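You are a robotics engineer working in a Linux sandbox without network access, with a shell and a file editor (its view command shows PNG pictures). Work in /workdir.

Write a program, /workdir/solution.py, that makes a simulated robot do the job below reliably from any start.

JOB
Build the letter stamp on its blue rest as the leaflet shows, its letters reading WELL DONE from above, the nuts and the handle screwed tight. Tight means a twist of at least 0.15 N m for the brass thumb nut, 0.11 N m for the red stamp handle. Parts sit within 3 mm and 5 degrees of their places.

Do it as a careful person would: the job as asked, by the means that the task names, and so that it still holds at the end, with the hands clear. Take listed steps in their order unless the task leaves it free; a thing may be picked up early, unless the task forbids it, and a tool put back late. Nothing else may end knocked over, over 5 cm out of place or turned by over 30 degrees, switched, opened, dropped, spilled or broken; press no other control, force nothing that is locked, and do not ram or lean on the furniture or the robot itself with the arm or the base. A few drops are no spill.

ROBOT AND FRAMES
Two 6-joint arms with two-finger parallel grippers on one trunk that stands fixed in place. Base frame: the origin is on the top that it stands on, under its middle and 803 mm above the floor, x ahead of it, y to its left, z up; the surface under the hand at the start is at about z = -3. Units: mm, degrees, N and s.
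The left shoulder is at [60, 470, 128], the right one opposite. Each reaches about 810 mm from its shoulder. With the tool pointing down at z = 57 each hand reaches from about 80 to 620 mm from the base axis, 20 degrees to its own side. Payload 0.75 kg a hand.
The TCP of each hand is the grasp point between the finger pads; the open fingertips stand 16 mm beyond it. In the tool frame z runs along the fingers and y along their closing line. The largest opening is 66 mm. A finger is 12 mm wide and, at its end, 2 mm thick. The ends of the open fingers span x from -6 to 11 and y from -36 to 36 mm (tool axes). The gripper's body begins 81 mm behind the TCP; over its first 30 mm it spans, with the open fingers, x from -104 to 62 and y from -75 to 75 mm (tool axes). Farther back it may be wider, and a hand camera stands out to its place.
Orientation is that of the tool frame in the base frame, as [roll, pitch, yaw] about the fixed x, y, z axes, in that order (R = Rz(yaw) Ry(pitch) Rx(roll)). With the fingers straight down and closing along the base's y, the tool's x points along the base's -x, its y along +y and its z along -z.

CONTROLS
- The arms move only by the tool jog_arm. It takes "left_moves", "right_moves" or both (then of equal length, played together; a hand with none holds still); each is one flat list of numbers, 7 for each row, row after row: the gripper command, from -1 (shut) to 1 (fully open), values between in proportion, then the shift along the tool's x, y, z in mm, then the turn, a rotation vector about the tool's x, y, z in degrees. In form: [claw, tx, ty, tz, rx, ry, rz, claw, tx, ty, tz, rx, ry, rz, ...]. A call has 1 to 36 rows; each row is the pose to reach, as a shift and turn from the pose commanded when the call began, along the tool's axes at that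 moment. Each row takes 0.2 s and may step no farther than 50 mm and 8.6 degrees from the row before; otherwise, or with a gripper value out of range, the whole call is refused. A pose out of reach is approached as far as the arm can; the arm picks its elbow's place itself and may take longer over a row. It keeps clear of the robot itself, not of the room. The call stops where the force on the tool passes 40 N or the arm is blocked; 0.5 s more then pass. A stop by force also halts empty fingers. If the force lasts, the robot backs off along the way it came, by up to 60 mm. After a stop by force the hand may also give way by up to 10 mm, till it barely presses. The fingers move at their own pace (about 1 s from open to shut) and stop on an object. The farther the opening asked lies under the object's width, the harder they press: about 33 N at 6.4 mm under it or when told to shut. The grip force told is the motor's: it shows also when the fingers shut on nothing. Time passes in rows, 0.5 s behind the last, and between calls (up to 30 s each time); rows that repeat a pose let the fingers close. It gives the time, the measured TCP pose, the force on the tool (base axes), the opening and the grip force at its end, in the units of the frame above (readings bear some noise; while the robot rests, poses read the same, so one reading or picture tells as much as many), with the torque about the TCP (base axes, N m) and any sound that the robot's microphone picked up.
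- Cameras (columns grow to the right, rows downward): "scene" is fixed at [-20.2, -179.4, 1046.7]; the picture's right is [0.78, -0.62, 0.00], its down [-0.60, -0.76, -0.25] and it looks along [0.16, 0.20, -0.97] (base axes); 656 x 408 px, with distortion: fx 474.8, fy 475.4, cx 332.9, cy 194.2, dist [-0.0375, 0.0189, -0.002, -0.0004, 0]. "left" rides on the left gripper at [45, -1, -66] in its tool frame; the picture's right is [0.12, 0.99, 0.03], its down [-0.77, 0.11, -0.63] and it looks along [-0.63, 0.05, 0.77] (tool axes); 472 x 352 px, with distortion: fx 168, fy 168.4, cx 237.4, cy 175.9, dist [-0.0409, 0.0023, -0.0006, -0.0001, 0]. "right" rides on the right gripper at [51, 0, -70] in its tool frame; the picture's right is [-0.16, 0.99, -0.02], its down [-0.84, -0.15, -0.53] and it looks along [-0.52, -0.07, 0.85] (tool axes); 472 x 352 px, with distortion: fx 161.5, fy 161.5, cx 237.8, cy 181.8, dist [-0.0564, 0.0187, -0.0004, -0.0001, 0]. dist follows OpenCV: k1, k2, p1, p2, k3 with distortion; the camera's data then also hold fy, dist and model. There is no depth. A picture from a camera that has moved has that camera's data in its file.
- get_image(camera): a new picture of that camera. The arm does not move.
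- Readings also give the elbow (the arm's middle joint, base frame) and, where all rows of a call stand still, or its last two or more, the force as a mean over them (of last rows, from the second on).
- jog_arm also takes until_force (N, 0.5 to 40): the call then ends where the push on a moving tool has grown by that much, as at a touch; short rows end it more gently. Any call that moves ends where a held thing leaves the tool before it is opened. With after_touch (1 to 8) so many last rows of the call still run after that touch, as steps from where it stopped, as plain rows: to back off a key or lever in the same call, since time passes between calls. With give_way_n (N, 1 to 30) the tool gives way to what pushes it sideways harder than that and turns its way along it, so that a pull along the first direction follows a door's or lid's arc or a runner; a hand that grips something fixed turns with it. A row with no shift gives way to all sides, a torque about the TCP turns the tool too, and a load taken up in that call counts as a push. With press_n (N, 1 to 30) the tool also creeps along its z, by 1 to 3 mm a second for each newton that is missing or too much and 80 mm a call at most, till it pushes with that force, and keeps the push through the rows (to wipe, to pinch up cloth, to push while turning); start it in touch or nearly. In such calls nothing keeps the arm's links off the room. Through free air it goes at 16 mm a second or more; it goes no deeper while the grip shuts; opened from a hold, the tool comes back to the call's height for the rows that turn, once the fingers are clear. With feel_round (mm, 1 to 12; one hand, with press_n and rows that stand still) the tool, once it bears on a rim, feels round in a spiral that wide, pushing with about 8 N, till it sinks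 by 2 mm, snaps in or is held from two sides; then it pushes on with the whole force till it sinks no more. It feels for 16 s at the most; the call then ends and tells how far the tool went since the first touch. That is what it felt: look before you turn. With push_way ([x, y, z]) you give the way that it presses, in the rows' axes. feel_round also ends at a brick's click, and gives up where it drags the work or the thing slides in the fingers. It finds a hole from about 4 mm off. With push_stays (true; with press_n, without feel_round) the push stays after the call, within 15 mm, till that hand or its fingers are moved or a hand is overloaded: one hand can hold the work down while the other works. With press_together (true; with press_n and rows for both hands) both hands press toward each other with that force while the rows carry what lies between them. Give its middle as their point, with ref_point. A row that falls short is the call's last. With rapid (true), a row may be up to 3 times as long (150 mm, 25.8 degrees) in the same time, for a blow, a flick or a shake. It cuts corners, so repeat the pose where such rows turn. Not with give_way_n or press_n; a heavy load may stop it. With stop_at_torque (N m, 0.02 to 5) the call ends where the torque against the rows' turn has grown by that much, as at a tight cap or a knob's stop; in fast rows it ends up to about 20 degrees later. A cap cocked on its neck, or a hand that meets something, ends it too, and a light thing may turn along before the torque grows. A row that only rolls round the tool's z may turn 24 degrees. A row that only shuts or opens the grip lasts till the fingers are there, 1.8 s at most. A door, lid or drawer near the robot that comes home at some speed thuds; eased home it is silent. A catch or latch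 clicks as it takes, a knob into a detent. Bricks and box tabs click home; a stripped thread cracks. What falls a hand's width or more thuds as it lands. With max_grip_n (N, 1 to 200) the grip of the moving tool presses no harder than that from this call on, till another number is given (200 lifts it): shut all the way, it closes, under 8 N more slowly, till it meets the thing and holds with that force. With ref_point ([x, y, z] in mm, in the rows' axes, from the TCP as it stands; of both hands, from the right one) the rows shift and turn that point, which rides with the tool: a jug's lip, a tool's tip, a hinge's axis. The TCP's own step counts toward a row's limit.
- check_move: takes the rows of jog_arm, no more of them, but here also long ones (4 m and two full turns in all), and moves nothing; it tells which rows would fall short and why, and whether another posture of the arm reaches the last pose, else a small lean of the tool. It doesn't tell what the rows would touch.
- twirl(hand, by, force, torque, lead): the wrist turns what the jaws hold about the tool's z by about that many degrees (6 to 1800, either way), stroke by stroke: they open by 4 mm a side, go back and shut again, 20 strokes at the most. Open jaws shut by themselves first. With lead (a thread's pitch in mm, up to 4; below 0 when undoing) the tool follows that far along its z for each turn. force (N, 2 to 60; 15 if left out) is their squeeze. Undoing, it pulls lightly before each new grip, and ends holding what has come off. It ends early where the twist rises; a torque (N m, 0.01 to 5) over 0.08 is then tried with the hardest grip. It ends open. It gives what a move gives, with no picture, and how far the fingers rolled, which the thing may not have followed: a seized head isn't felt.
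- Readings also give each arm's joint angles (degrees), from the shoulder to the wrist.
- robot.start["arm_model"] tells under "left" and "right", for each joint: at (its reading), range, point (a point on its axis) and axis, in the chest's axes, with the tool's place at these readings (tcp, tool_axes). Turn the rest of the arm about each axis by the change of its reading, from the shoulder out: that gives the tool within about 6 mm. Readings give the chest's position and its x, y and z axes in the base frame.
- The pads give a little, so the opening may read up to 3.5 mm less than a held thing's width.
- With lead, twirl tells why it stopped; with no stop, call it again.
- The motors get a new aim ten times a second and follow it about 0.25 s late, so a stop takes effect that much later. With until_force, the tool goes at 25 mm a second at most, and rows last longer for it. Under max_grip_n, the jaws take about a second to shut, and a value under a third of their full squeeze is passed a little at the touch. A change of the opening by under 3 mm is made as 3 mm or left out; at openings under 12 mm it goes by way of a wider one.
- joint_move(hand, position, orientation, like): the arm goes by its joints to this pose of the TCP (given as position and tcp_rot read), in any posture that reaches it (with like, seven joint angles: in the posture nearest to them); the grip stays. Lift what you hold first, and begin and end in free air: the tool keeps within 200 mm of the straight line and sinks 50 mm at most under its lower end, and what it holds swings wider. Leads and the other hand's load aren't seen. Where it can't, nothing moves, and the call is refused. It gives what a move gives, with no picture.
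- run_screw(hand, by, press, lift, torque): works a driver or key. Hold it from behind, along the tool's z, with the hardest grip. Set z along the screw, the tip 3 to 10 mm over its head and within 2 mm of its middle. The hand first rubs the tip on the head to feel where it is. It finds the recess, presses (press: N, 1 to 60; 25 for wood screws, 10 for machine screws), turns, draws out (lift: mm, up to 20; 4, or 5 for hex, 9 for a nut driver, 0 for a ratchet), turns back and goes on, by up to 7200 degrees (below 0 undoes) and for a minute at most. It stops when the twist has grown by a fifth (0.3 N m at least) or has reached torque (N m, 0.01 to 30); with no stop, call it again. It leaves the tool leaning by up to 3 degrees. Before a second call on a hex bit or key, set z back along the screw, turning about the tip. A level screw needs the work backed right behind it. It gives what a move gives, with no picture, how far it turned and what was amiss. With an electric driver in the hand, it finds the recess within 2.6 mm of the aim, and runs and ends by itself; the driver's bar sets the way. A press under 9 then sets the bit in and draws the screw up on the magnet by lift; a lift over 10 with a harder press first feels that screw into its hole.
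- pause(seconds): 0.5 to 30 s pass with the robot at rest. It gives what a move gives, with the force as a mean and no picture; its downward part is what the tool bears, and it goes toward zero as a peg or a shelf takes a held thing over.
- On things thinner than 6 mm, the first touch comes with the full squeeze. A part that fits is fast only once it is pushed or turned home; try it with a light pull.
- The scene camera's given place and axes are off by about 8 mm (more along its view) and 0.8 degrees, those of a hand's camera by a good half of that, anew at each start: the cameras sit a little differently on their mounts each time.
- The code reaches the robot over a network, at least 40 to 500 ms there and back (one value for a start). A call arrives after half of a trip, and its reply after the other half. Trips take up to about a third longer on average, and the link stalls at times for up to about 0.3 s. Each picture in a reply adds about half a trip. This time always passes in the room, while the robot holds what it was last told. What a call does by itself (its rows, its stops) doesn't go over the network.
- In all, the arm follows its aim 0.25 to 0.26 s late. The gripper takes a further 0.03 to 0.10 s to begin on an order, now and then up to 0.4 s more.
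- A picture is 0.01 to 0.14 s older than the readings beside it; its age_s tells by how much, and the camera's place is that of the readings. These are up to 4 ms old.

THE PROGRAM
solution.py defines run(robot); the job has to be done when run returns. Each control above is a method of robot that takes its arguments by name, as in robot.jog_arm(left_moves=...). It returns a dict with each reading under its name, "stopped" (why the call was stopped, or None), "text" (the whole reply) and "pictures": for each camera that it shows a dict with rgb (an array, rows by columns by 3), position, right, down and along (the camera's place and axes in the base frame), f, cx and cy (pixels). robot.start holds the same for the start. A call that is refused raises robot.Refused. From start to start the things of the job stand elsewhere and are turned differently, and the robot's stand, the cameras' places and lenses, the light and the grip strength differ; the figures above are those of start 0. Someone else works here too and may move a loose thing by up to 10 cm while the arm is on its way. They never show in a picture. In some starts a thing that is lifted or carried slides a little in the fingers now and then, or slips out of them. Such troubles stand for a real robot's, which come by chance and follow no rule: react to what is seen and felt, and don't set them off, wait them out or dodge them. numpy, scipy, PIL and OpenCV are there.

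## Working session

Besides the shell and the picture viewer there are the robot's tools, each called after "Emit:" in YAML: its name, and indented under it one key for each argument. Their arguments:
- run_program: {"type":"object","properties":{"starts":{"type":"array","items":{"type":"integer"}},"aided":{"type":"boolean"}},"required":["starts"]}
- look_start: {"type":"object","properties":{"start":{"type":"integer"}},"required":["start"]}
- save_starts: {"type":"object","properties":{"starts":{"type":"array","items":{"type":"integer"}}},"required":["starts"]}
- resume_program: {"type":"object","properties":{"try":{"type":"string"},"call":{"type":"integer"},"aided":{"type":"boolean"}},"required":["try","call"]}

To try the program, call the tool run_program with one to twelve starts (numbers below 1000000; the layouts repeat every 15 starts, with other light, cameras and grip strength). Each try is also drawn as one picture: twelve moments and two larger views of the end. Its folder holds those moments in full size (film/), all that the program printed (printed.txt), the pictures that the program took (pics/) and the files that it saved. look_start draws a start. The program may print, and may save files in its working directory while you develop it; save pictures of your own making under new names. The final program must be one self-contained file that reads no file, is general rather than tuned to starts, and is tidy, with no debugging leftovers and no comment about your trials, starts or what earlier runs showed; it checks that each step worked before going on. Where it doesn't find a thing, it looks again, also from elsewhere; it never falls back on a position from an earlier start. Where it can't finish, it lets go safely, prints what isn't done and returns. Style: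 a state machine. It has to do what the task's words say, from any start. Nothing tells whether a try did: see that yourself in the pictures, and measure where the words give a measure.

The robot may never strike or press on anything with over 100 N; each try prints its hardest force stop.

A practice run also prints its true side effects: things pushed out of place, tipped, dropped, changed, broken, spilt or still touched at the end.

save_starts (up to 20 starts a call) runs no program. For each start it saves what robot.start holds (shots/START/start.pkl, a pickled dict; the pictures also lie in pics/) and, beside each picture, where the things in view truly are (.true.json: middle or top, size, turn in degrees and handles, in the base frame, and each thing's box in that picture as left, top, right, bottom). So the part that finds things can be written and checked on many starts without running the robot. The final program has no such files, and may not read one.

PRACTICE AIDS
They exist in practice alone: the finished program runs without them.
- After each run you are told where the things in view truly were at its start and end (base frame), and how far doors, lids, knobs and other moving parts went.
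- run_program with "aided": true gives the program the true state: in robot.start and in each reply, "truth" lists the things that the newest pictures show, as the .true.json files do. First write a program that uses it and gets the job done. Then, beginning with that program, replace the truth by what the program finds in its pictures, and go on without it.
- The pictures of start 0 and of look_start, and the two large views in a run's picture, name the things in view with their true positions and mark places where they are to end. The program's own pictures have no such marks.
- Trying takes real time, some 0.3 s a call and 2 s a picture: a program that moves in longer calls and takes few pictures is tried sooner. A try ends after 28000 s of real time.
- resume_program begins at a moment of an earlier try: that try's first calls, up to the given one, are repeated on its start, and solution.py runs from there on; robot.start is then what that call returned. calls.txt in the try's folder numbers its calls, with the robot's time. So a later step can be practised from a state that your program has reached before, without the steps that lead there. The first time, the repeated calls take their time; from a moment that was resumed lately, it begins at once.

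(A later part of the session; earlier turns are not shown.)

```bash
cd /workdir && cat src/j_job.py
```

```text
# ----------------------------------------------------------------- the job

PATIENCE = 8
ELBOW_ROOM = 132.0
SLOW, BRISK = 7.5, 15.0
SNUG = 0.1
WRIST_FRICTION = 0.04
ASKEW, FALLEN = 6.0, 25.0
LEAN_BACK, LEAN_AHEAD = -52.0, 36.0


class Job(Bench):
    """The state machine: each state does one step and returns the next state."""

    def __init__(self, robot):
        super().__init__(robot)
        self.part, self.yaw = self.rest, 0.0

    def run(self, state):
        while state:
            try:
                state = state()
            except (Trouble, self.robot.Refused, ValueError, cv2.error) as trouble:
                print("%s: %s" % (self.part.name, trouble))
                self.part.troubles += 1
                way_out = {self.give_up: self.finish, self.finish: None}
                state = way_out.get(state, self.recover if self.part.troubles < PATIENCE else self.give_up)
        missing = [part.name for part in self.steps if not part.done]
        print("Not done: %s." % ", ".join(missing) if missing else "The stamp is built.")

    def get_bearings(self):
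        """Both hands look at the rest from several sides, which shows how their readings err."""
        self.use(None)
        self.find(self.rest)
        for side in ("right", "left"):
            self.use(side)
            missed, self.hand.claw = 0, 1.0
            for height, yaw in ((150, 0), (60, 10), (105, 70), (75, -60)):
                rest = self.rest.pose()
                self.hand.travel(self.vantage(rest[:3, 3], height + 50 * self.frame.placed, yaw_of(rest) + 90 + yaw), 60)
                missed += len(self.look(self.rest))
                if missed > 1:
                    self.rest.lose()
                    raise Trouble("the rest is no longer where it stood")
        return self.make_room if norm(self.rest.pose()[:2, 3]) < ELBOW_ROOM and not self.frame.placed else self.choose

    def make_room(self):
        """Draw the rest a little way from the trunk, end by end, so that a hand can turn above it."""
        rest, middle = self.rest, (LEDGE_FROM + LEDGE_TO + WALL_THICK) / 2
        spot = rest.pose()[:2, 3]
        goal = flat(*unit(spot) * min(ELBOW_ROOM + 8 - norm(spot), 38)) @ rest.pose()
        grips = [flat(end * middle * rest.scale(), 0, REST_FLOOR + 2 + TIP, 90) @ DOWN @ flat(x=-3) for end in (-1, 1)]
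        for _ in range(8):
            ways = [(goal @ grip - rest.pose() @ grip)[:2, 3] @ unit(spot) for grip in grips]
            if np.mean(ways) < 6 and max(ways) < 10:
                break
            self.use(rest.side)
            grip, hand = grips[np.argmax(ways)], self.hand
            hand.open_to(42)
            hand.travel(flat(z=25) @ rest.pose() @ grip, 70)
            self.look(rest)
            hand.move(rest.pose() @ grip, step=5, free=False)
            hand.open_to(0)
            hand.move(flat(*unit(spot) * min(max(ways) + 12, 32)) @ hand.pose(), step=4, free=False)
            hand.open_to(42)
            self.find(rest)
        return self.choose

    def choose(self):
        waiting = [part for part in self.steps if not part.done]
        if not waiting:
            return self.check_stamp
        for self.part in waiting:
            if not self.part.known and (self.part is waiting[0] or not self.part.letter):
                self.find(self.part)
        part = self.part = waiting[0]
        if not part.placed and norm(part.off_place()) < 70:
            self.rest.stir(0.5)
            if self.rest in self.look(*self.stamp(), part):
                self.find(self.rest)
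            if part.found_in_place():
                part.put_in_place()
        self.use_hand_for(part)
        return self.grasp if not part.placed else self.screw if part.torque else self.choose

    def use_hand_for(self, part):
        """Take a hand that reaches the part and, if either does, its place too."""
        def merit(side):
            return [self.hands[side].reaches_down_to(end) for end in (part.pose(), part.target())] + [side == part.side]

        self.use(max(SIDES, key=merit))

    def place_yaw(self, grip):
        """The yaw in its place at which the part, held by this grip, suits the wrist; and the wrist's angle."""
        part = self.part
        reached = [(yaw, self.hand.angles_for(part.target() @ flat(yaw=yaw) @ grip)) for yaw in part.turns]
        best = 155 * SIDES[self.hand.side] if part.torque else 0
        return min(((yaw, 999 if angles is None else angles[5]) for yaw, angles in reached), key=lambda pair: abs(pair[1] - best))

    def gets_home(self, grip):
        """Whether the part can be put in its place by this grip: no finger fits between the letters of a word."""
        crosswise = self.part.letter and abs(grip[1, 1]) < 0.5
        return not crosswise and self.hand.reaches(self.part.target() @ flat(yaw=self.place_yaw(grip)[0]) @ grip)

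    def choose_grip(self):
        """The tool's pose on the part that keeps the fingers clear of other parts and the wrist off its limits."""
        part, fingers = self.part, finger_shape(self.part.opening)
        others = np.vstack([apply(other.pose(), other.shape.seen_from(np.array([0, 0, 1e3]))[0] * other.scale())
                            for other in self.parts if other.known and other is not part])

        def cost(grip, own):
            goal = part.pose() @ grip
            angles = self.hand.angles_for(goal)
            if angles is None:
                return np.inf
            wrist = max(abs(angles[5]) - 5, 0)
            if not part.torque and self.gets_home(grip):
                wrist, own = max(wrist, abs(self.place_yaw(grip)[1])), own - 28
            failed = sum((goal[:3, 1] @ other[:3, 1] + 0.1) ** 4 * (norm(goal[:3, 3] - other[:3, 3]) < 10) for other in part.failed_grips)
            gap = min(fingers.gap(apply(inv(goal), others)), 4)
            return own + (wrist / 100) ** 6 + 6 * self.hand.cramped(angles) + 30 * failed - 3 * gap

        return min(part.grips(), key=lambda option: cost(*option))[0]

    def grasp(self):
        part = self.part
        if tilt_of(part.pose()) > FALLEN:
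            self.close_on(self.fallen_grip, part.width + 8)
            return self.set_down
        grip = self.choose_grip()
        self.close_on(lambda: part.pose() @ grip, part.opening)
        return self.carry if self.gets_home(grip) else self.set_down

    def close_on(self, grip, opening):
        """Take hold of the part; grip gives the tool's pose on it, as it is now believed to lie."""
        part, hand = self.part, self.hand
        part.failed_grips.append(grip())
        hand.claw = 2 * min(opening / WIDEST, 1) - 1
        hand.travel(flat(z=25) @ grip())
        if self.look(part):
            raise Trouble("it is no longer where it lay")
        if norm((grip() - hand.pose())[:2, 3]) > 1.5:
            hand.move(flat(z=15) @ grip())
        for _ in range(2):
            hand.move(grip(), step=5 if part.hint is None else 2, free=False)
            self.look(part)
            if abs(inv(grip()) @ hand.pose())[:3, 3].max() < 3:
                break
        else:
            raise Trouble("the fingers did not get down beside it")
        hand.open_to(0, max_grip_n=200)
        if not self.holds():
            raise Trouble("the fingers did not close on it")
        part.failed_grips.pop()
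        held = pose((inv(hand.pose()) @ part.pose())[:3, 3] * (1, 0, 1), (inv(grip()) @ part.pose())[:3, :3])
        part.put(hand, (0, 0, 0), held, (0.5, 0.15, 0.5, 0.2, 0.3, 8 if part.torque else 0.3))

    def spare_spot(self):
        """A pose on the bare table beyond the rest, on the hand's side, where the hand has room to lean."""
        side = SIDES[self.hand.side]
        return self.table.pose() @ flat(self.rest.pose()[0, 3] + 100 if self.rest.known else 280, 135 * side, 0, -90 * side)

    def shared_spot(self):
        """A pose on the bare table, clear of the rest, that both hands reach."""
        spots = [self.table.pose() @ flat(x, y, 0, -90 * SIDES[self.hand.side]) for y in (0, -40, 40) for x in range(150, 340, 20)]
        spots = [spot for spot in spots if all(hand.reaches_down_to(spot @ flat(z=150)) for hand in self.hands.values())]
        return max(spots, key=lambda spot: min(self.rest.shape.gap(apply(inv(self.rest.pose()), spot[None, :3, 3])), 60))

    def fallen_grip(self):
        """The tool's pose across the head of a fallen part; it leans toward the head where there is room."""
        part, spare = self.part, self.spare_spot()
        head = part.point(z=part.tip + PINCH)
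        upside_down = head[2, 2] < -0.93
        yaw = yaw_of(spare) if upside_down else np.degrees(np.arctan2(head[1, 2], head[0, 2]))
        if norm((head - spare)[:2, 3]) < 45 and (upside_down or head[:3, 2] @ spare[:3, 0] > 0.85):
            height, lean, aside = spare[2, 3] + (6 if upside_down else part.width / 2) + 1.5, LEAN_AHEAD, 0
        else:
            floor = spare[2, 3] + BOARD_TOP if part.letter else apply(part.pose(), part.shape.rows[:, :3])[:, 2].min()
            height, lean, aside = max(head[2, 3], floor + PINCH + 1.5), 0, 3 * ((part.troubles + 1) % 3 - 1)
        return flat(*head[:2, 3], height, yaw) @ leaning(lean) @ DOWN @ flat(-PAD_MIDDLE, aside, PINCH - TIP)

    def set_down(self):
        """Put the held part on the table, as nearly upright as the hand can lean, for either hand to take it afresh."""
        part, hand = self.part, self.hand
        if self.is_fast():
            return self.screw
        held = DOWN @ inv(hand.pose()) @ part.pose()
        keeps = part.large or tilt_of(held) > FALLEN or hand.reaches_down_to(part.target())
        spare = self.spare_spot() if keeps else self.shared_spot()
        lean = leaning(np.clip(wrap(-np.degrees(np.arctan2(held[0, 2], held[2, 2])) + 90) - 90, LEAN_BACK, LEAN_AHEAD))
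        goal = spare @ flat(z=-apply(lean @ held, part.shape.rows[:, :3] * part.scale())[:, 2].min()) @ lean @ DOWN
        hand.travel(flat(z=25) @ goal)
        hand.move(goal, step=4, free=False)
        hand.open_to(part.opening)
        part.lose()
        hand.lift(50, step=15)
        part.set_downs += 1
        if part.set_downs > 3:
            raise Trouble("it had to be set down once more")
        return self.choose

    def holds(self):
        hand = self.hand
        return abs(hand.opening - self.part.width * self.part.scale()) < 2.5 and hand.reply[hand.side + "_grasp_force"] > 3

    def over_place(self, rise, aside=(0, 0)):
        """The tool's pose that puts the held part so high above its place."""
        return self.part.target() @ flat(*aside, rise, self.yaw) @ inv(self.part.pose()) @ self.hand.pose()

    def watch(self):
        """Look at the held part and at the stamp; tells whether the stamp is where it was."""
        missing = self.look(self.part, *self.stamp())
        if not self.holds():
            raise Trouble("it slipped out of the fingers")
        return not set(self.stamp()[:2]) <= set(missing)

    def carry(self):
        part, hand = self.part, self.hand
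        if self.is_fast():
            return self.screw
        hand.lift(25, step=12)
        if not self.holds():
            raise Trouble("it slipped out of the fingers")
        self.yaw = self.place_yaw(inv(part.pose()) @ hand.pose())[0]
        goal = self.over_place(part.entry + 35)
        if part.large:  # It would hide its place, so the hand first stops beside it.
            beside = [goal @ flat(y=way) for way in range(-100, 101, 20)]
            goal = max(beside, key=lambda aside: (hand.reaches(aside), aside[0, 3]))
        hand.travel(goal)
        if not self.watch():
            self.rest.lose()
            raise Trouble("the rest is no longer where it stood")
        if part.large:
            hand.move(self.over_place(part.entry + 20))
        askew = part.torque and tilt_of(DOWN @ inv(hand.pose()) @ part.pose()) > ASKEW and part.set_downs < 3
        return self.set_down if askew else self.seat

    def seat(self):
        """Lower the part onto its place, in a widening spiral of tries, until it sinks in."""
        part = self.part
        entry = part.entry * part.scale()
        for attempt in range(12):
            height = self.touch(0.5 * np.sqrt(max(attempt - 1, 0)) * np.array([np.cos(2.4 * attempt), np.sin(2.4 * attempt)]))
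            if not part.torque and height < entry - part.sink / 2:
                return self.push_home
            if part.torque and self.thread_takes():
                return self.screw
        raise Trouble("it does not go into its place")

    def touch(self, aside):
        """Lower the held part so far beside its place; tells how high above the place it stops."""
        part, hand = self.part, self.hand
        entry = part.entry * part.scale()
        hand.move(self.over_place(entry + 7, aside), step=15)
        self.watch()
        for rise in (3.5, 3, 2.5):
            hand.move(self.over_place(entry + rise, aside), step=15)
            if norm(part.off_place()[:2] - aside) < max(part.play[0], 0.6):
                break
        hand.move(self.over_place(entry - 4, aside), step=2, free=False)
        return self.height_after_touch()

    def jostle(self):
        """After a touch, the held part and the stamp may have shifted a little."""
        for part in self.stamp() + [self.part]:
            part.stir(0.6 if part.placed else 0.05)

    def height_after_touch(self):
        self.jostle()
        self.watch()
        return self.part.off_place()[2]

    def run_down(self, rate, axis, press):
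        """Turn the held part as far as the wrist goes; tells whether it ran freely."""
        hand = self.hand
        wrist = hand.angles[5]
        hand.swing(WRIST_LIMIT - 5 + wrist * SIDES[hand.side], rate, axis, press, stop_at_torque=SNUG)
        self.part.rise -= THREAD_PITCH * abs(hand.angles[5] - wrist) / 360
        return not hand.reply["stopped"]

    def thread_takes(self):
        """Give the part a first turn; if that does not put it on its thread, wind the wrist back above it."""
        part, hand = self.part, self.hand
        wrist = hand.angles[5]
        self.run_down(SLOW, (inv(hand.pose()) @ part.pose())[0, 3], 3)
        self.height_after_touch()
        if part.off_thread() < 0.2 or self.is_fast():
            return True
        hand.lift(part.entry + 8 - part.off_place()[2])
        hand.twist(-abs(hand.angles[5] - wrist))
        return False

    def is_fast(self):
        """Whether the held part is caught on its thread, so that the plate follows a light tug."""
        part, hand = self.part, self.hand
        if not part.at_thread():
            return False
        self.look()
        start, held, top = hand.pose(), part.pose(), self.plate.point(z=PLATE_THICK)
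        spots = apply(top, np.mgrid[-74:75:2, -28:29:2, :1].reshape(3, -1).T * part.scale())
        before = self.view.colours(spots, self.stack)
        hand.move(pose(top[:3, :3] @ np.r_[np.copysign(4, part.off_place()[:2]), 1.5]) @ start, step=3, free=False)
        self.look()
        if_free, if_fast = (norm(self.view.colours(spots + way, self.stack) - before) for way in (0, (part.pose() - held)[:3, 3]))
        if np.nansum(if_fast ** 2 - 1.5 * if_free ** 2) > 0:
            return False
        hand.move(start, step=3, free=False)
        self.rest.stir(0.3)
        self.height_after_touch()
        return True

    def push_home(self):
        for depth in (1.5, 2.5, 3.5):
            self.hand.move(self.over_place(-depth), step=4, free=False)
            if self.height_after_touch() < depth:
                return self.release
        raise Trouble("it sticks on its way down")

    def regrip(self, force):
        """Take a fresh grip on the part on its thread, with the wrist wound back."""
        part, hand = self.part, self.hand
        hand.open_to(part.parting)
        self.jostle()
        part.put_in_place()
        grip = flat(z=max(part.rise - 1, 0)) @ part.grip(0)
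        yaw, wrist = self.place_yaw(grip)
        grip = flat(yaw=yaw) @ grip
        way = (part.target() @ flat(z=grip[2, 3]) - hand.pose())[:3, 3]
        if norm(way) > 12:
            hand.travel(flat(z=18) @ part.target() @ grip)
        else:
            if norm(way[:2]) > 5 or way[2] > 1.5:  # The fingertips would sweep the part or the plate.
                hand.move(pose(way) @ hand.pose(), step=5)
            hand.twist((hand.angles[5] - wrist) * SIDES[hand.side])
        if part in self.look(*self.stamp(), part):
            part.lose()
            raise Trouble("it is not on its thread")
        goal = part.target() @ flat(*part.off_place()[:2]) @ grip
        for tolerance in (1.0, 1.3, 1.6):
            if norm((inv(goal) @ hand.pose())[:3, 3]) > tolerance:
                hand.move(goal, step=5)
        hand.open_to(0, max_grip_n=force)
        if not self.holds():
            raise Trouble("the fingers did not close on it")

    def screw(self):
        part = self.part
        self.regrip(14)
        free = self.run_down(BRISK if part.rise > 2.3 * THREAD_PITCH else SLOW, PAD_MIDDLE, np.clip(part.rise - 2, 0, 3))
        return self.screw if free and part.rise > -THREAD_PITCH else self.tighten

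    def tighten(self):
        """Twist on by notches with the hardest grip, until the torque is well above what is asked."""
        part, hand = self.part, self.hand
        peaks = []
        while len(peaks) < 14 and not part.tight:
            self.regrip(200)
            gripped, rolled_off, torques = hand.pose() @ PADS, 0.0, [0.0, 0.0]
            while len(torques) < 14 and rolled_off < 3 and not part.tight:
                hand.twist(part.notch)
                rolled_off = abs((inv(hand.pose() @ PADS) @ gripped)[0, 3])
                torques.append(hand.torque() - WRIST_FRICTION)
                part.tight = np.mean(torques[-3:]) > part.torque + 0.055 or torques[-1] > part.torque + 0.1
            peaks.append(np.convolve(torques, (0.5, 0.5)).max())
            part.tight |= sum(peak > part.torque + 0.025 for peak in peaks) > 2  # The grip gives no more.
            if peaks[-1] < SNUG / 2 and part.rise > -3 * THREAD_PITCH:
                return self.screw
        if not part.tight:
            raise Trouble("it takes only %.2f N m" % max(peaks))
        part.rise = 0.0
        return self.centre if part is self.handle else self.release

    def tighten_again(self):
        """Drawing down the second nut has levelled the plate under the first."""
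        self.part = self.nuts[0]
        self.part.tight = False
        self.use_hand_for(self.part)
        return self.tighten

    def centre(self):
        """The frame has some play on its ledges: slide the stamp to their middle by its handle."""
        for _ in range(4):
            self.frame.stir()
            self.look(*self.stamp())
            way = (self.frame.target() - self.frame.pose())[:2, 3]
            if norm(way) < 1.3:
                break
            self.hand.move(flat(*way) @ self.hand.pose(), free=False)
        return self.release

    def release(self):
        part, hand = self.part, self.hand
        hand.open_to(part.parting)
        self.jostle()
        part.put_in_place()
        hand.lift(45, step=20)
        if part in self.look(*self.stamp(), part) and not part.tight:
            part.lose()
            raise Trouble("it did not stay in its place")
        if part.letter and all(block.placed for block in self.blocks):
            return self.check_letters
        return self.tighten_again if part is self.nuts[1] else self.choose

    def check_letters(self):
        """Before the plate covers them, each letter has to be seen upright in its slot."""
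        doubtful = self.blocks
        for x, yaw in ((0, 0), (-25, 30), (25, -30)):
            if doubtful and self.go_over(self.frame.point(x)[:2, 3], 100, yaw_of(self.frame.pose()) + 90 + yaw, "left"):
                missing = self.look(*self.stamp(), *doubtful)
                doubtful = [block for block in doubtful
                            if block in missing or read_letter(self.view, block, block.pose())[1:] != (block.letter, 0)]
        for self.part in doubtful:
            self.part.lose()
        if doubtful:
            raise Trouble("it is not upright in its slot")
        return self.choose

    def check_stamp(self):
        """Measure from two sides how far the parts on top sit from their places."""
        parts = [self.frame, self.plate, *self.nuts, self.handle]
        for part in parts:
            self.belief.loosen(part, (1, 1, 1, 0.5, 0.5, 1))
        unseen = set(parts)
        for yaw in (-35, 35):
            if self.go_over(self.rest.pose()[:2, 3], 125, yaw_of(self.rest.pose()) + 90 + yaw, "right"):
                unseen &= set(self.look(*self.stamp(), self.handle))
        self.part = self.handle
        if norm(self.frame.off_place()[:2]) > 2.4 and self.handle.troubles < PATIENCE:
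            self.handle.troubles += 3
            self.use_hand_for(self.handle)
            self.regrip(200)
            return self.centre
        for part in parts:
            aside, height = norm(part.off_place()[:2]), part.off_place()[2]
            if part in unseen or max(aside, height) > 3 or tilt_of(part.pose()) > 5:
                print("The %s does not seem to sit right in its place." % part.name)
        return self.finish

    def recover(self):
        part = self.part
        hand = self.hand = self.holder() or self.hand
        if part.carrier is hand and self.holds():
            if not self.rest.known:
                self.find(self.rest)
            self.use(hand.side)
            return self.carry if part.troubles % 2 else self.set_down
        if part.known and part.base and not part.placed:
            part.lose()
        hand.open_to(max(part.parting, hand.opening), max_grip_n=200)
        hand.travel(flat(z=max(TRAVEL_HEIGHT - hand.pose()[2, 3], 0)) @ hand.pose())
        return self.choose if self.rest.known else self.get_bearings

    def give_up(self):
        """Set down what is still held."""
        self.hand = self.holder() or self.hand
        if self.part.carrier is self.hand and self.holds():
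            self.part.set_downs = 0
            self.set_down()
        return self.finish

    def finish(self):
        self.hand.open_to(max(self.part.parting, self.hand.opening))
        self.use(None)


def run(robot):
    job = Job(robot)
    job.run(job.get_bearings)
```

```bash
cd /workdir && cat src/i_bench.py src/h_parts.py src/g_find.py
```

```text
# --------------------------------------------------------------- the bench

SIDES = {"left": 1, "right": -1}
SEARCH_SPOTS = [(x, y) for x in (15, 100, 185, 270) for y in (-230, 230)] + [(125, 0), (165, 0), (215, 0), (280, 0)]


class Bench:
    """Both hands and all the parts; looks at them, and looks for them."""

    def __init__(self, robot):
        self.robot, self.belief = robot, Belief()
        belief = self.belief
        belief.reset("scale", [3.0])
        self.table = Table(belief)
        self.hands = {side: Hand(robot, belief, side) for side in ("right", "left")}
        self.rest = Rest(belief)
        self.frame = Frame(belief, self.rest, (0, 0, LEDGE_TOP))
        self.plate = Plate(belief, self.frame, (0, 0, COLLAR_TOP))
        self.blocks = [Block(belief, self.frame, (*slot_place(row, column), FRAME_THICK - STEM_TOP), letter)
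                       for row, word in enumerate(("WELL", "DONE")) for column, letter in enumerate(word)]
        self.nuts = [Nut(belief, self.frame, (x, 0, COLLAR_TOP + PLATE_THICK)) for x in (-STUD_AT, STUD_AT)]
        self.handle = Handle(belief, self.plate, (0, 0, PLATE_THICK))
        self.stack = Stack(self.frame, self.plate)
        self.steps = [self.frame, *self.blocks, self.plate, *self.nuts, self.handle]
        self.parts = [self.rest] + self.steps
        self.hand, self.view = self.hands["right"], None

    def use(self, side):
        """Work on with this hand, with the other one out of the way; None clears both."""
        for other, hand in self.hands.items():
            parking = flat(280, 310 * SIDES[other], 135) @ DOWN
            if other != side and norm(hand.pose()[:3, 3] - parking[:3, 3]) > 40:
                hand.travel(parking)
        self.hand = self.hands.get(side, self.hand)

    def holder(self):
        """The hand that holds a part, if one does."""
        return next((part.carrier for part in self.parts if isinstance(part.carrier, Hand)), None)

    def stamp(self):
        """The parts by which the stamp shows, as far as it is built."""
        body = [self.stack] if self.plate.placed else [self.frame] if self.frame.placed else []
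        return [self.rest] + body + [nut for nut in self.nuts if nut.done]

    def look(self, *parts):
        """Take a picture and learn from it; returns those of the parts that are not where they should show."""
        side = self.hand.side
        self.view = View(self.hand, self.robot.get_image(camera=side)["pictures"][side], self.parts)
        if self.hand is not self.holder():
            self.track(self.view.fingers, convincing=0.75)
        missing = [part for part in dict.fromkeys(parts) if not self.track(part)]
        if self.stack in parts and self.stack not in missing:
            self.plate.stir(0.3)
            fit = Fit(self.view, self.plate)
            if fit.support > 0.5 and fit.surprise < 5:
                fit.accept()
        return missing

    def track(self, part, convincing=0.45):
        """Learn from the part's edges in the view, allowing for a slide; tells whether it is there or out of sight."""
        fit = Fit(self.view, part)
        if fit.count < 20:
            return True
        if part is self.rest:  # Where little of it shows, its long edges fit anywhere along themselves.
            convincing = max(convincing, 0.75 - fit.count / 600)
        if fit.support < 0.62 or fit.surprise > 3.5:
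            firm = self.belief.mean.copy(), self.belief.cov.copy()
            part.stir()
            slid = Fit(self.view, part)
            if slid.support > max(convincing, fit.support + (0.05 if fit.surprise < 4.5 else -0.05)):
                fit = slid
            else:
                self.belief.mean, self.belief.cov = firm
        if fit.support > min(0.33 + fit.surprise / 30, 0.45) and fit.surprise < 6:
            fit.accept()
            return True
        return False

    def vantage(self, spot, height, yaw):
        """A tool pose within reach from which the camera sees the spot, if it can between the fingers."""
        goal, shoulder = flat(*spot[:2], height, yaw) @ DOWN @ flat(x=-15), self.hand.linkage.points[0, :2]
        for post, least in ((np.zeros(2), 125), (shoulder, 162)):
            goal[:2, 3] = post + (goal[:2, 3] - post) * max(1, least / norm(goal[:2, 3] - post))
        while norm(goal[:2, 3] - shoulder) > 450 and not self.hand.reaches(goal):
            goal[:2, 3] -= 10 * unit(goal[:2, 3] - shoulder)
        return goal

    def find(self, part):
        """Look for the part, first where it was last seen, then all over the table."""
        if part.known:
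            part.lose()
        known = [other.pose()[:2, 3] for other in self.steps if other.carrier is self.table and other.side == part.side]
        near = known[-1] if known else (165, 0) if part is self.rest else (100, 230 * SIDES[part.side])
        spots = SEARCH_SPOTS if part.hint is None else SEARCH_SPOTS + [tuple(part.hint)]
        spots = sorted(spots, key=lambda spot: norm(np.subtract(spot, near if part.hint is None else part.hint)))
        for again in (False, True):
            least, untried, tried, yaw = 0.46 if part.hint is None else 0.3, [], [], 50 * ((again + part.troubles + 1) % 3 - 1)
            for spot in spots:
                if self.go_over(spot, 130, yaw, part.side):
                    least = max(least - 0.06, 0.2)
                    untried = sorted(untried + self.guesses(part, spot, 130, self.floor_at(spot, part))[:3], key=by_score)
                while untried and untried[-1][0] > least:
                    guess = untried.pop()[1]
                    if all(norm(guess[:2, 3] - other) > 15 for other in tried):
                        tried.append(guess[:2, 3])
                        if self.examine(part, guess, yaw, again or part.hint is not None):
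                            return
                        part.carrier = None
        raise Trouble("the %s is nowhere to be seen" % part.name)

    def go_over(self, spot, height, yaw, side):
        """Look down on the spot with the nearer free hand; tells whether it could."""
        free = [other for other, hand in self.hands.items() if hand is not self.holder()]
        self.use(max(free, key=lambda other: SIDES[other] * (spot[1] + 140 * SIDES[side])))
        self.hand.claw = 1.0
        try:
            self.hand.travel(self.vantage(spot, height, yaw), min(height, TRAVEL_HEIGHT))
        except OutOfReach:
            return False
        self.look()
        return True

    def floor_at(self, spot, part):
        """The height at which the part would lie at the spot: on its board, unless it has strayed."""
        floor = self.table.pose()[2, 3] + part.shelf
        if part.hint is None:
            return floor
        under = [other.point(*other.shape.middle)[2, 3] - 3 for other in self.parts if other.large and other.known and other is not part
                 and other.shape.hides(np.array([0, 0, 1e4]), apply(inv(other.pose()), [(*spot, floor - 50)]))[0]]
        return max([floor - part.shelf / 3] + under)

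    def guesses(self, part, spot, reach, floor):
        """Poses near the spot at which the part may stand, the likeliest first; its twin is left out."""
        if part is self.rest and self.plate.placed:  # The plate hides most of it.
            above = (LEDGE_TOP + COLLAR_TOP) * part.scale()
            return [(score, placed @ flat(z=-above)) for score, placed in self.guesses(self.plate, spot, reach, floor + above)]
        eye, top = self.view.camera()[:3, 3], part.shape.middle
        twins = [unit(apply(other.pose(), top) - eye) for other in self.steps if other.known and other is not part and other.name == part.name]
        return [(score, placed) for score, placed in Chart(self.view, part, (*spot, floor + top[2]), reach).upright(floor)
                if all(norm(unit(apply(placed, top) - eye) - twin) > 0.06 for twin in twins)]

    def examine(self, part, guess, yaw, strayed):
        """Look closely at a guess, and take it as the part's pose if it proves right.

        A part that may have strayed can lie at any height or tilt, so it takes a second view.
        """
        spot, height, yaw = guess[:2, 3], *((115, wrap(yaw_of(guess) + 90, 180)) if part.large else (95, yaw))
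        if not self.go_over(spot, height, yaw, part.side):
            return False
        floor, tilt = self.floor_at(spot, part), 4 if strayed and part.large and part.shelf else 0.1
        spread = (2.5, 2.5, 0.02 if part is self.rest else 8 if strayed else 2.5, tilt, tilt, 3 if part.large else 7)
        guesses = self.guesses(part, spot, 25, floor)[:3]
        fits = ((self.try_pose(part, placed, spread), 0.12 * (score > (0.25 if strayed else 0.58))) for score, placed in guesses)
        fit = next((fit for fit, favour in fits if self.is_right(fit, favour * (part in self.nuts))), None)
        if not fit and strayed and part.tilts and guesses:
            fit = self.try_fallen(part, guesses[0][1])
        if not fit:
            return False
        if not part.large:
            fit.floor[6] = 4.0  # From afar, a shadow is easily taken for part of it.
        if tilt_of(part.pose()) < 1:
            self.belief.loosen(part, (30, 30, 0, 0, 0, 10))
        fit.accept()
        return not strayed or (self.go_over(part.pose()[:2, 3], height, yaw + 55, part.side) and not self.look(part))

    def try_pose(self, part, placed, spread):
        """The fit of the part from about this pose, turned as its letter or the stamp's axes ask."""
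        turned = read_letter(self.view, part, placed)[2] if part.letter else 180 * (part.large and abs(wrap(yaw_of(placed) + 90)) > 90)
        part.put(self.table, (0, 0, 0), inv(self.table.pose()) @ placed @ flat(yaw=turned), spread)
        return Fit(self.view, part)

    def is_right(self, fit, favour):
        """Whether the part's edges, colour and letter are there; favour allows for a ground of its own colour."""
        part, placed = fit.thing, self.view.camera() @ fit.placed
        support, marks = fit.support + favour, fit.marks + favour if fit.edges.marks.any() else 0.55
        if fit.count < 25 or support < 0.5 or support + marks < 1 + fit.surprise / 30:
            return False
        if part.letter:
            match, *reading = read_letter(self.view, part, placed)
            if match < 0.75 or reading != [part.letter, 0]:
                return False
        skin, hidden = (part.rim, 70) if part is self.rest and self.frame.placed else (part.skin, 25)
        return np.percentile(likeness(face_values(self.view, part, placed, skin[None]), part.colour), hidden) > 0.2

    def try_fallen(self, part, guess):
        """The best fit of the part lying at any tilt where the guess shows, if there is a fair one."""
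        if part.letter:
            match, letter, _ = read_letter(self.view, part, guess)
            if match > 0.7 and letter != part.letter:
                return None
        spread, rated = (5, 5, 5, 8, 8, 15), []
        for cover, placed in Chart(self.view, part, apply(guess, part.shape.middle / 2), 20).fallen():
            fit = self.try_pose(part, placed, spread)
            facing = max(-unit(fit.placed[:3, 3]) @ fit.placed[:3, 2], 0) if part.letter else 0
            on_its_side = abs(tilt_of(placed) - 85) < 10
            if fit.support > 0.47:
                rated.append((cover + fit.support + facing * (fit.marks - 0.5) + 0.08 * on_its_side, placed))
        return self.try_pose(part, max(rated, key=by_score)[1], spread) if rated else None


# ------------------------------------------------------------------- parts

class Part:
    """A part whose pose is kept relative to what carries it: the table, another part or a hand.

    It is laid out shelf above the table; fallen, it may lie at one of the tilts and show a sole
    of another colour. Its place in the stamp is home, a point of its base, at any of its turns.
    It is gripped with the fingertips at the height tip, and meets its base entry above its place.
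    """

    side, shelf, sole, tilts = "right", 0.0, 0.0, ()
    shaky, slack, size_doubt, sizes = 1.0, 0.0, 0.05, (1.0,)
    period, turns = 180, (0, 180)
    opening = parting = WIDEST
    sink, torque, letter = 4.0, None, None

    def __init__(self, belief, base=None, home=None):
        self.belief, self.base, self.home, self.members = belief, base, home, (self,)
        self.carrier, self.seat, self.offset = None, np.zeros(3), pose()
        self.rise, self.tight = 0.0, False
        self.hint, self.troubles, self.set_downs, self.failed_grips = None, 0, 0, []
        belief.reset((self, "size"), [self.size_doubt])

    @property
    def large(self):
        return self.shape.radius > 50

    @property
    def known(self):
        return self.carrier is not None and self.carrier.known

    @property
    def placed(self):
        return self.carrier is not None and self.carrier is self.base

    @property
    def done(self):
        return self.placed and (self.tight or not self.torque)

    def scale(self):
        return 1 + self.belief["scale"][0] / 100

    def size(self):
        """The scale at which it appears in pictures, where rounded edges mislead."""
        return self.scale() + self.belief[self, "size"][0] / 100

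    def pose(self):
        return self.carrier.pose() @ pose(self.seat * self.scale()) @ self.offset @ nudge(self.belief[self])

    def point(self, x=0.0, y=0.0, z=0.0):
        """The pose of a point of the part, given in nominal mm."""
        return self.pose() @ pose(np.multiply((x, y, z), self.scale()))

    def target(self):
        return self.base.point(*self.home)

    def off_place(self):
        return (inv(self.target()) @ self.pose())[:3, 3]

    def found_in_place(self):
        """Whether it was found in its place, or on the thread above it."""
        x, y, z = self.off_place()
        turned = abs(wrap(yaw_of(inv(self.target()) @ self.pose()) - np.array(self.turns))).min()
        return np.hypot(x, y) < 3 and tilt_of(self.pose()) < 3 and (z < self.entry + 2 if self.torque else z < 3 and turned < 10)

    def at_thread(self):
        """Whether it is so near its thread that it may have caught."""
        return bool(self.torque) and self.base.known and norm(self.off_place()[:2]) < 8 and self.off_place()[2] < self.entry + 9

    def off_thread(self):
        """Below zero where its hole has gone over the stud: the higher and the farther aside, the more."""
        return self.off_place()[2] - self.entry * self.scale() + norm(self.off_place()[:2]) / 2

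    def grip(self, yaw, shift=PAD_MIDDLE, lean=0.0):
        return flat(z=self.tip * self.scale(), yaw=yaw) @ leaning(lean) @ DOWN @ flat(-shift, 0, -TIP)

    def grips(self):
        """The tool's possible poses on the part, each with a cost."""
        return [(self.grip(yaw, shift), abs(shift) / 5) for yaw in (0, 180) for shift in (0, 15, -15, 30, -30)]

    def put(self, carrier, seat, offset, spread):
        self.carrier, self.seat, self.offset = carrier, np.array(seat, float), offset
        self.belief.reset(self, spread)

    def put_in_place(self):
        """It sits in its place, or as far up its thread as it has still to be turned."""
        if self.torque and not self.placed:
            self.rise = np.clip(self.off_place()[2] + 0.5, 0, self.entry - self.sink)
        self.put(self.base, self.home, flat(z=max(self.rise, 0)), self.play)

    def lose(self):
        self.hint, self.carrier, self.tight = self.pose()[:2, 3], None, False

    def stir(self, share=1.0):
        """It may have slid since it was last seen: in its place within its play, else freely."""
        if self.placed:
            self.belief.fade(self, self.play, np.sqrt(1 - share ** 2))
        elif isinstance(self.carrier, Hand):
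            self.belief.loosen(self, share * np.array([3, 0.2, 4, 0.3, 3, 0.5]))
        else:
            self.belief.loosen(self, share * np.array([4, 4, 0.2, 0.1, 0.1, min(200 / self.shape.radius, 8)]))


class Rest(Part):
    name, shape, colour, skin = "rest", rest_shape(), (-151, 0.32), polygon(74)
    rim = np.vstack([rectangle(length, REST_WIDTH - 6) for length in (30, 90, 150, 170)])
    sizes = (0.88, 0.92, 0.96, 1.0, 1.04, 1.08)  # It is looked for before the scale is known.


class Frame(Part):
    name, shape, colour, skin = "frame", frame_shape(), (60, 0.16), polygon(10) * (8, 1)
    shelf, width, tip, entry = RUNNER_TOP, FRAME_WIDTH, 1.0, WALL_TOP - LEDGE_TOP
    play = (1.5, 1.5, 0.2, 0.15, 0.1, 1.0)


class Plate(Part):
    name, shape, colour, skin = "plate", plate_shape(), (30, 0.5), polygon(36) * (2.5, 1)
    shelf, width, tip, entry = RUNNER_TOP, PLATE_WIDTH, -1.0, STUD_TOP - COLLAR_TOP
    play = (0.45, 0.45, 0.2, 0.2, 0.1, 0.4)


class Block(Part):
    COLOURS = {"W": (9, 0.68), "E": (51, 0.71), "L": (111, 0.52), "D": (-140, 0.45), "O": (26, 0.67), "N": (-71, 0.37)}
    side, skin = "left", np.vstack([rectangle(14.2, width) for width in (3, 8, 13)])
    shelf, shaky, size_doubt, period = BOARD_TOP, 12.0, 1.0, 90
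    sole, tilts = STEM_WIDTH, (22, 45, 65, 85, 112, 140, 180)
    width, tip, entry, opening, parting = 16.3, STEM_TOP + 2, STEM_TOP, 31.0, 23.0
    play = (0.5, 0.5, 0.3, 0.2, 0.2, 2.0)

    def __init__(self, belief, base, home, letter):
        super().__init__(belief, base, home)
        self.name, self.letter = "letter " + letter, letter
        self.shape, self.colour = block_shape(letter), self.COLOURS[letter]
        self.turns = (0, 180) if letter in "ON" else (0,)

    def grips(self):
        return [(self.grip(yaw, lean=lean), abs(lean) / 2) for yaw in range(0, 360, 90) for lean in (0, 7, -7)]


class Nut(Part):
    name, shape, colour, skin = "nut", nut_shape(), (47, 0.66), polygon(15)
    shaky, size_doubt, period, turns = 12.0, 1.0, 1, range(0, 360, 10)
    width, tip, entry, opening, parting = 21.0, 4.0, STUD_TOP - COLLAR_TOP - PLATE_THICK, 30.0, 37.0
    shelf, tilts = BOARD_TOP, (20, 40, 65, 90, 115, 140, 160, 180)
    sink, torque, notch = 1.2, 0.15, 6.0
    play = (0.3, 0.3, 0.6, 0.2, 0.2, 12)

    def grips(self):
        return [(self.grip(yaw), 0) for yaw in range(0, 360, 15)]


class Handle(Nut):
    name, shape, colour, skin = "handle", handle_shape(), (7, 0.7), polygon(22)
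    width, tip, entry, opening, parting = 30.0, 25.0, PLATE_STUD_TOP - PLATE_THICK, 44.0, 46.0
    tilts, sink, torque, notch = (30, 55, 79, 100, 125), 3.5, 0.11, 2.0


# ----------------------------------------------------------------- finding

def by_score(guess):
    return guess[0]


def chroma(rgb):
    """Colours as complex numbers: the angle is the hue, the length the saturation."""
    return rgb @ np.exp(1j * np.radians([0, 120, 240])) / (np.maximum(rgb.max(-1), 0) + 8)


def likeness(rgb, colour):
    """From 0 to 1: how like a colour, given as hue and saturation, these values are."""
    hue, saturation = colour
    off = chroma(rgb) * np.exp(-1j * np.radians(hue)) - saturation
    glare = 0.7 * (rgb[..., 1] > 235)
    return np.maximum((1 + (off.real / (0.1 + 0.4 * saturation)) ** 2 + (off.imag / 0.17) ** 2) ** -2, glare)


def face_values(view, part, placed, points):
    """The picture at a grid of points on the top of a part at this pose."""
    points = np.insert(points, 2, part.shape.middle[2], axis=-1) * part.size()
    return view.picture.sample(view.picture.project(apply(inv(view.camera()) @ placed, points)))


def read_letter(view, block, placed):
    """How well the likeliest letter matches the top of a block, that letter, and its turn."""
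    ticks = np.arange(-20, 21) / 2
    face = face_values(view, block, placed, np.dstack(np.meshgrid(ticks, ticks))) @ np.float32([0.3, 0.5, 0.2])
    matches = []
    for letter, quarters in itertools.product(STROKES, range(4)):
        sheet = np.rot90(cv2.GaussianBlur(np.float32(glyph(letter)), None, 12)[60:-60:10, 60:-60:10], -quarters)
        match = cv2.matchTemplate(face, sheet * (-1 if letter in DARK_LETTERS else 1), cv2.TM_CCOEFF_NORMED)
        matches.append((match.max(), letter, 90 * quarters % (180 if letter in "ON" else 360)))
    return max(matches)


class Chart:
    """A picture laid flat on a level plane, with holes and the borders of a part's colour marked in it."""

    WAYS = 16

    def __init__(self, view, part, middle, reach):
        self.view, self.part, self.middle = view, part, np.array(middle, float)
        self.grain = 2.0 if part.large else 0.75
        self.margin = int((part.shape.radius + 10) / self.grain)
        self.cells = int(reach / self.grain)
        spots = apply(inv(view.camera()), self.grid(self.cells + self.margin))
        pixels = view.picture.project(spots)
        self.rgb = cv2.GaussianBlur(view.picture.sample(pixels), None, 0.6)
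        seen = (view.picture.sample(pixels, view.clear()) > 0.5) & view.picture.inside(pixels) & (spots[..., 2] > 20)
        like, shade = np.float32(likeness(self.rgb, part.colour)), np.log(np.maximum(self.rgb, 0) + 20)

        def moved(image, way):
            return np.roll(image, -np.rint([way.real, way.imag]).astype(int), (0, 1))

        def differs(first, second):
            change = np.square(first - second).sum(2)
            return change / (change + 0.06)

        dip = ndimage.maximum_filter(ndimage.black_tophat(shade.mean(2), 11), 3) ** 2
        self.holes = np.where(seen, dip / (dip + 0.1), np.float32(0.2))
        self.borders = []
        for way in np.exp(2j * np.pi * np.arange(self.WAYS) / self.WAYS):
            border = differs(shade, moved(shade, 4 * way)) * (1 - 0.6 * differs(moved(shade, 1.5j * way), moved(shade, -1.5j * way)))
            self.borders.append(np.where(seen & moved(seen, 4 * way), like * border, np.float32(0.08)))

    def grid(self, cells):
        ticks = np.arange(-cells, cells + 1) * self.grain
        x, y = np.meshgrid(ticks, ticks, indexing="ij")
        return np.dstack([x, y, 0 * x]) + self.middle

    def shifted(self, placed, cell):
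        return flat(*np.subtract(cell, self.cells) * self.grain) @ placed

    def cover(self, placed, size=1.0):
        """The cells that the part covers at this pose; and the eye and the cells in the part's axes."""
        size *= self.part.scale()
        eye, plane = (apply(inv(placed), points) / size for points in (self.view.camera()[:3, 3], self.grid(self.margin)))
        return self.part.shape.hides(eye, (2 * plane - eye).reshape(-1, 3)).reshape(plane.shape[:2]), eye, plane

    def match(self, placed, size):
        """How well the part's outline and holes fit, for each shift of it from this upright pose."""
        mask, _, plane = self.cover(placed, size)
        depth = ndimage.distance_transform_edt(mask)
        inward = np.gradient(ndimage.gaussian_filter(np.float32(mask), 1.5))
        ring = np.argwhere((depth > 1.9) & (depth < 2.9))
        ring = ring[np.argsort(np.arctan2(*(ring - ring.mean(0)).T))][::1 + len(ring) // 90]
        size, sides = 2 * self.cells + 1, ([], [], [], [])
        for i, j in ring:
            way = np.degrees(np.arctan2(-inward[1][i, j], -inward[0][i, j]))
            sides[round((way - yaw_of(placed)) / 90) % 4].append(self.borders[round(way / 360 * self.WAYS)][i:i + size, j:j + size])
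        score = np.mean([np.log(sum(side) / len(side) + 1e-3) for side in sides if side], axis=0)
        for hole in self.part.shape.holes:
            i, j = np.unravel_index(norm(plane - hole).argmin(), mask.shape)
            score += np.log(self.holes[i:i + size, j:j + size] + 0.2) / len(self.part.shape.holes) / 2
        return np.exp(score)

    def upright(self, floor):
        """The likeliest poses of the part standing on the floor, each with its score."""
        poses = [flat(*self.middle[:2], floor, yaw) for yaw in range(0, self.part.period, 5 if self.part.large else 15)]
        scores = np.max([[self.match(placed, size) for placed in poses] for size in self.part.sizes], axis=0)
        best = scores.max(0)
        peaks = np.argwhere(best == ndimage.maximum_filter(best, 11))
        peaks = sorted(map(tuple, peaks), key=lambda peak: -best[peak])[:6]
        return [(best[i, j], self.shifted(poses[scores[:, i, j].argmax()], (i, j))) for i, j in peaks]

    def fallen(self):
        """The poses, at any tilt, that best cover the patch of the part's colour in the middle, each with its score."""
        part, middle = self.part, self.cells + self.margin
        core, ground = np.s_[middle - 12:middle + 13, middle - 12:middle + 13], np.median(self.rgb, axis=(0, 1))
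        brighter = np.clip(6 * (self.rgb.max(2) / (ground.max() + 1) - 1.1), 0, 1)
        like = (likeness(self.rgb, part.colour) * np.maximum(brighter, 1 - likeness(ground, part.colour) / 2))[core]
        if np.percentile(like, 75) < 0.25:
            return []
        body = chroma(np.median(self.rgb[core][like >= np.percentile(like, 65)], axis=0))

        def alike(rgb):
            off = (chroma(rgb) - body) * np.exp(-1j * np.angle(body))
            return 1 / (1 + ((off.real / 0.17) ** 2 + (off.imag / 0.1) ** 2) ** 2)

        patch = ndimage.grey_closing(alike(self.rgb) * np.maximum(brighter, 1 - 2 * alike(ground)), 5)

        def guess(placed):
            mask, eye, plane = self.cover(placed)
            sole = abs(eye + (plane - eye) * eye[2] / (eye[2] - plane[..., 2:])).max(2) < part.sole / 2 * (eye[2] < 0)
            inside = mask & ~sole
            around = ndimage.maximum_filter(mask, 9) & ~inside
            scores = cv2.matchTemplate(np.float32(patch), np.float32(inside / inside.sum() - around / around.sum()), cv2.TM_CCORR)
            return scores.max(), self.shifted(placed, np.unravel_index(scores.argmax(), scores.shape))

        found = []
        for tilt in part.tilts:
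            guesses = [guess(flat(*self.middle, yaw) @ leaning(tilt) @ flat(*-part.shape.middle / 2, spin))
                       for yaw in range(0, 360, 15) for spin in range(0, part.period, 45)]
            found += sorted(guesses, key=by_score)[-6:]
        return [(score, placed) for score, placed in found if score > 0.56]
```

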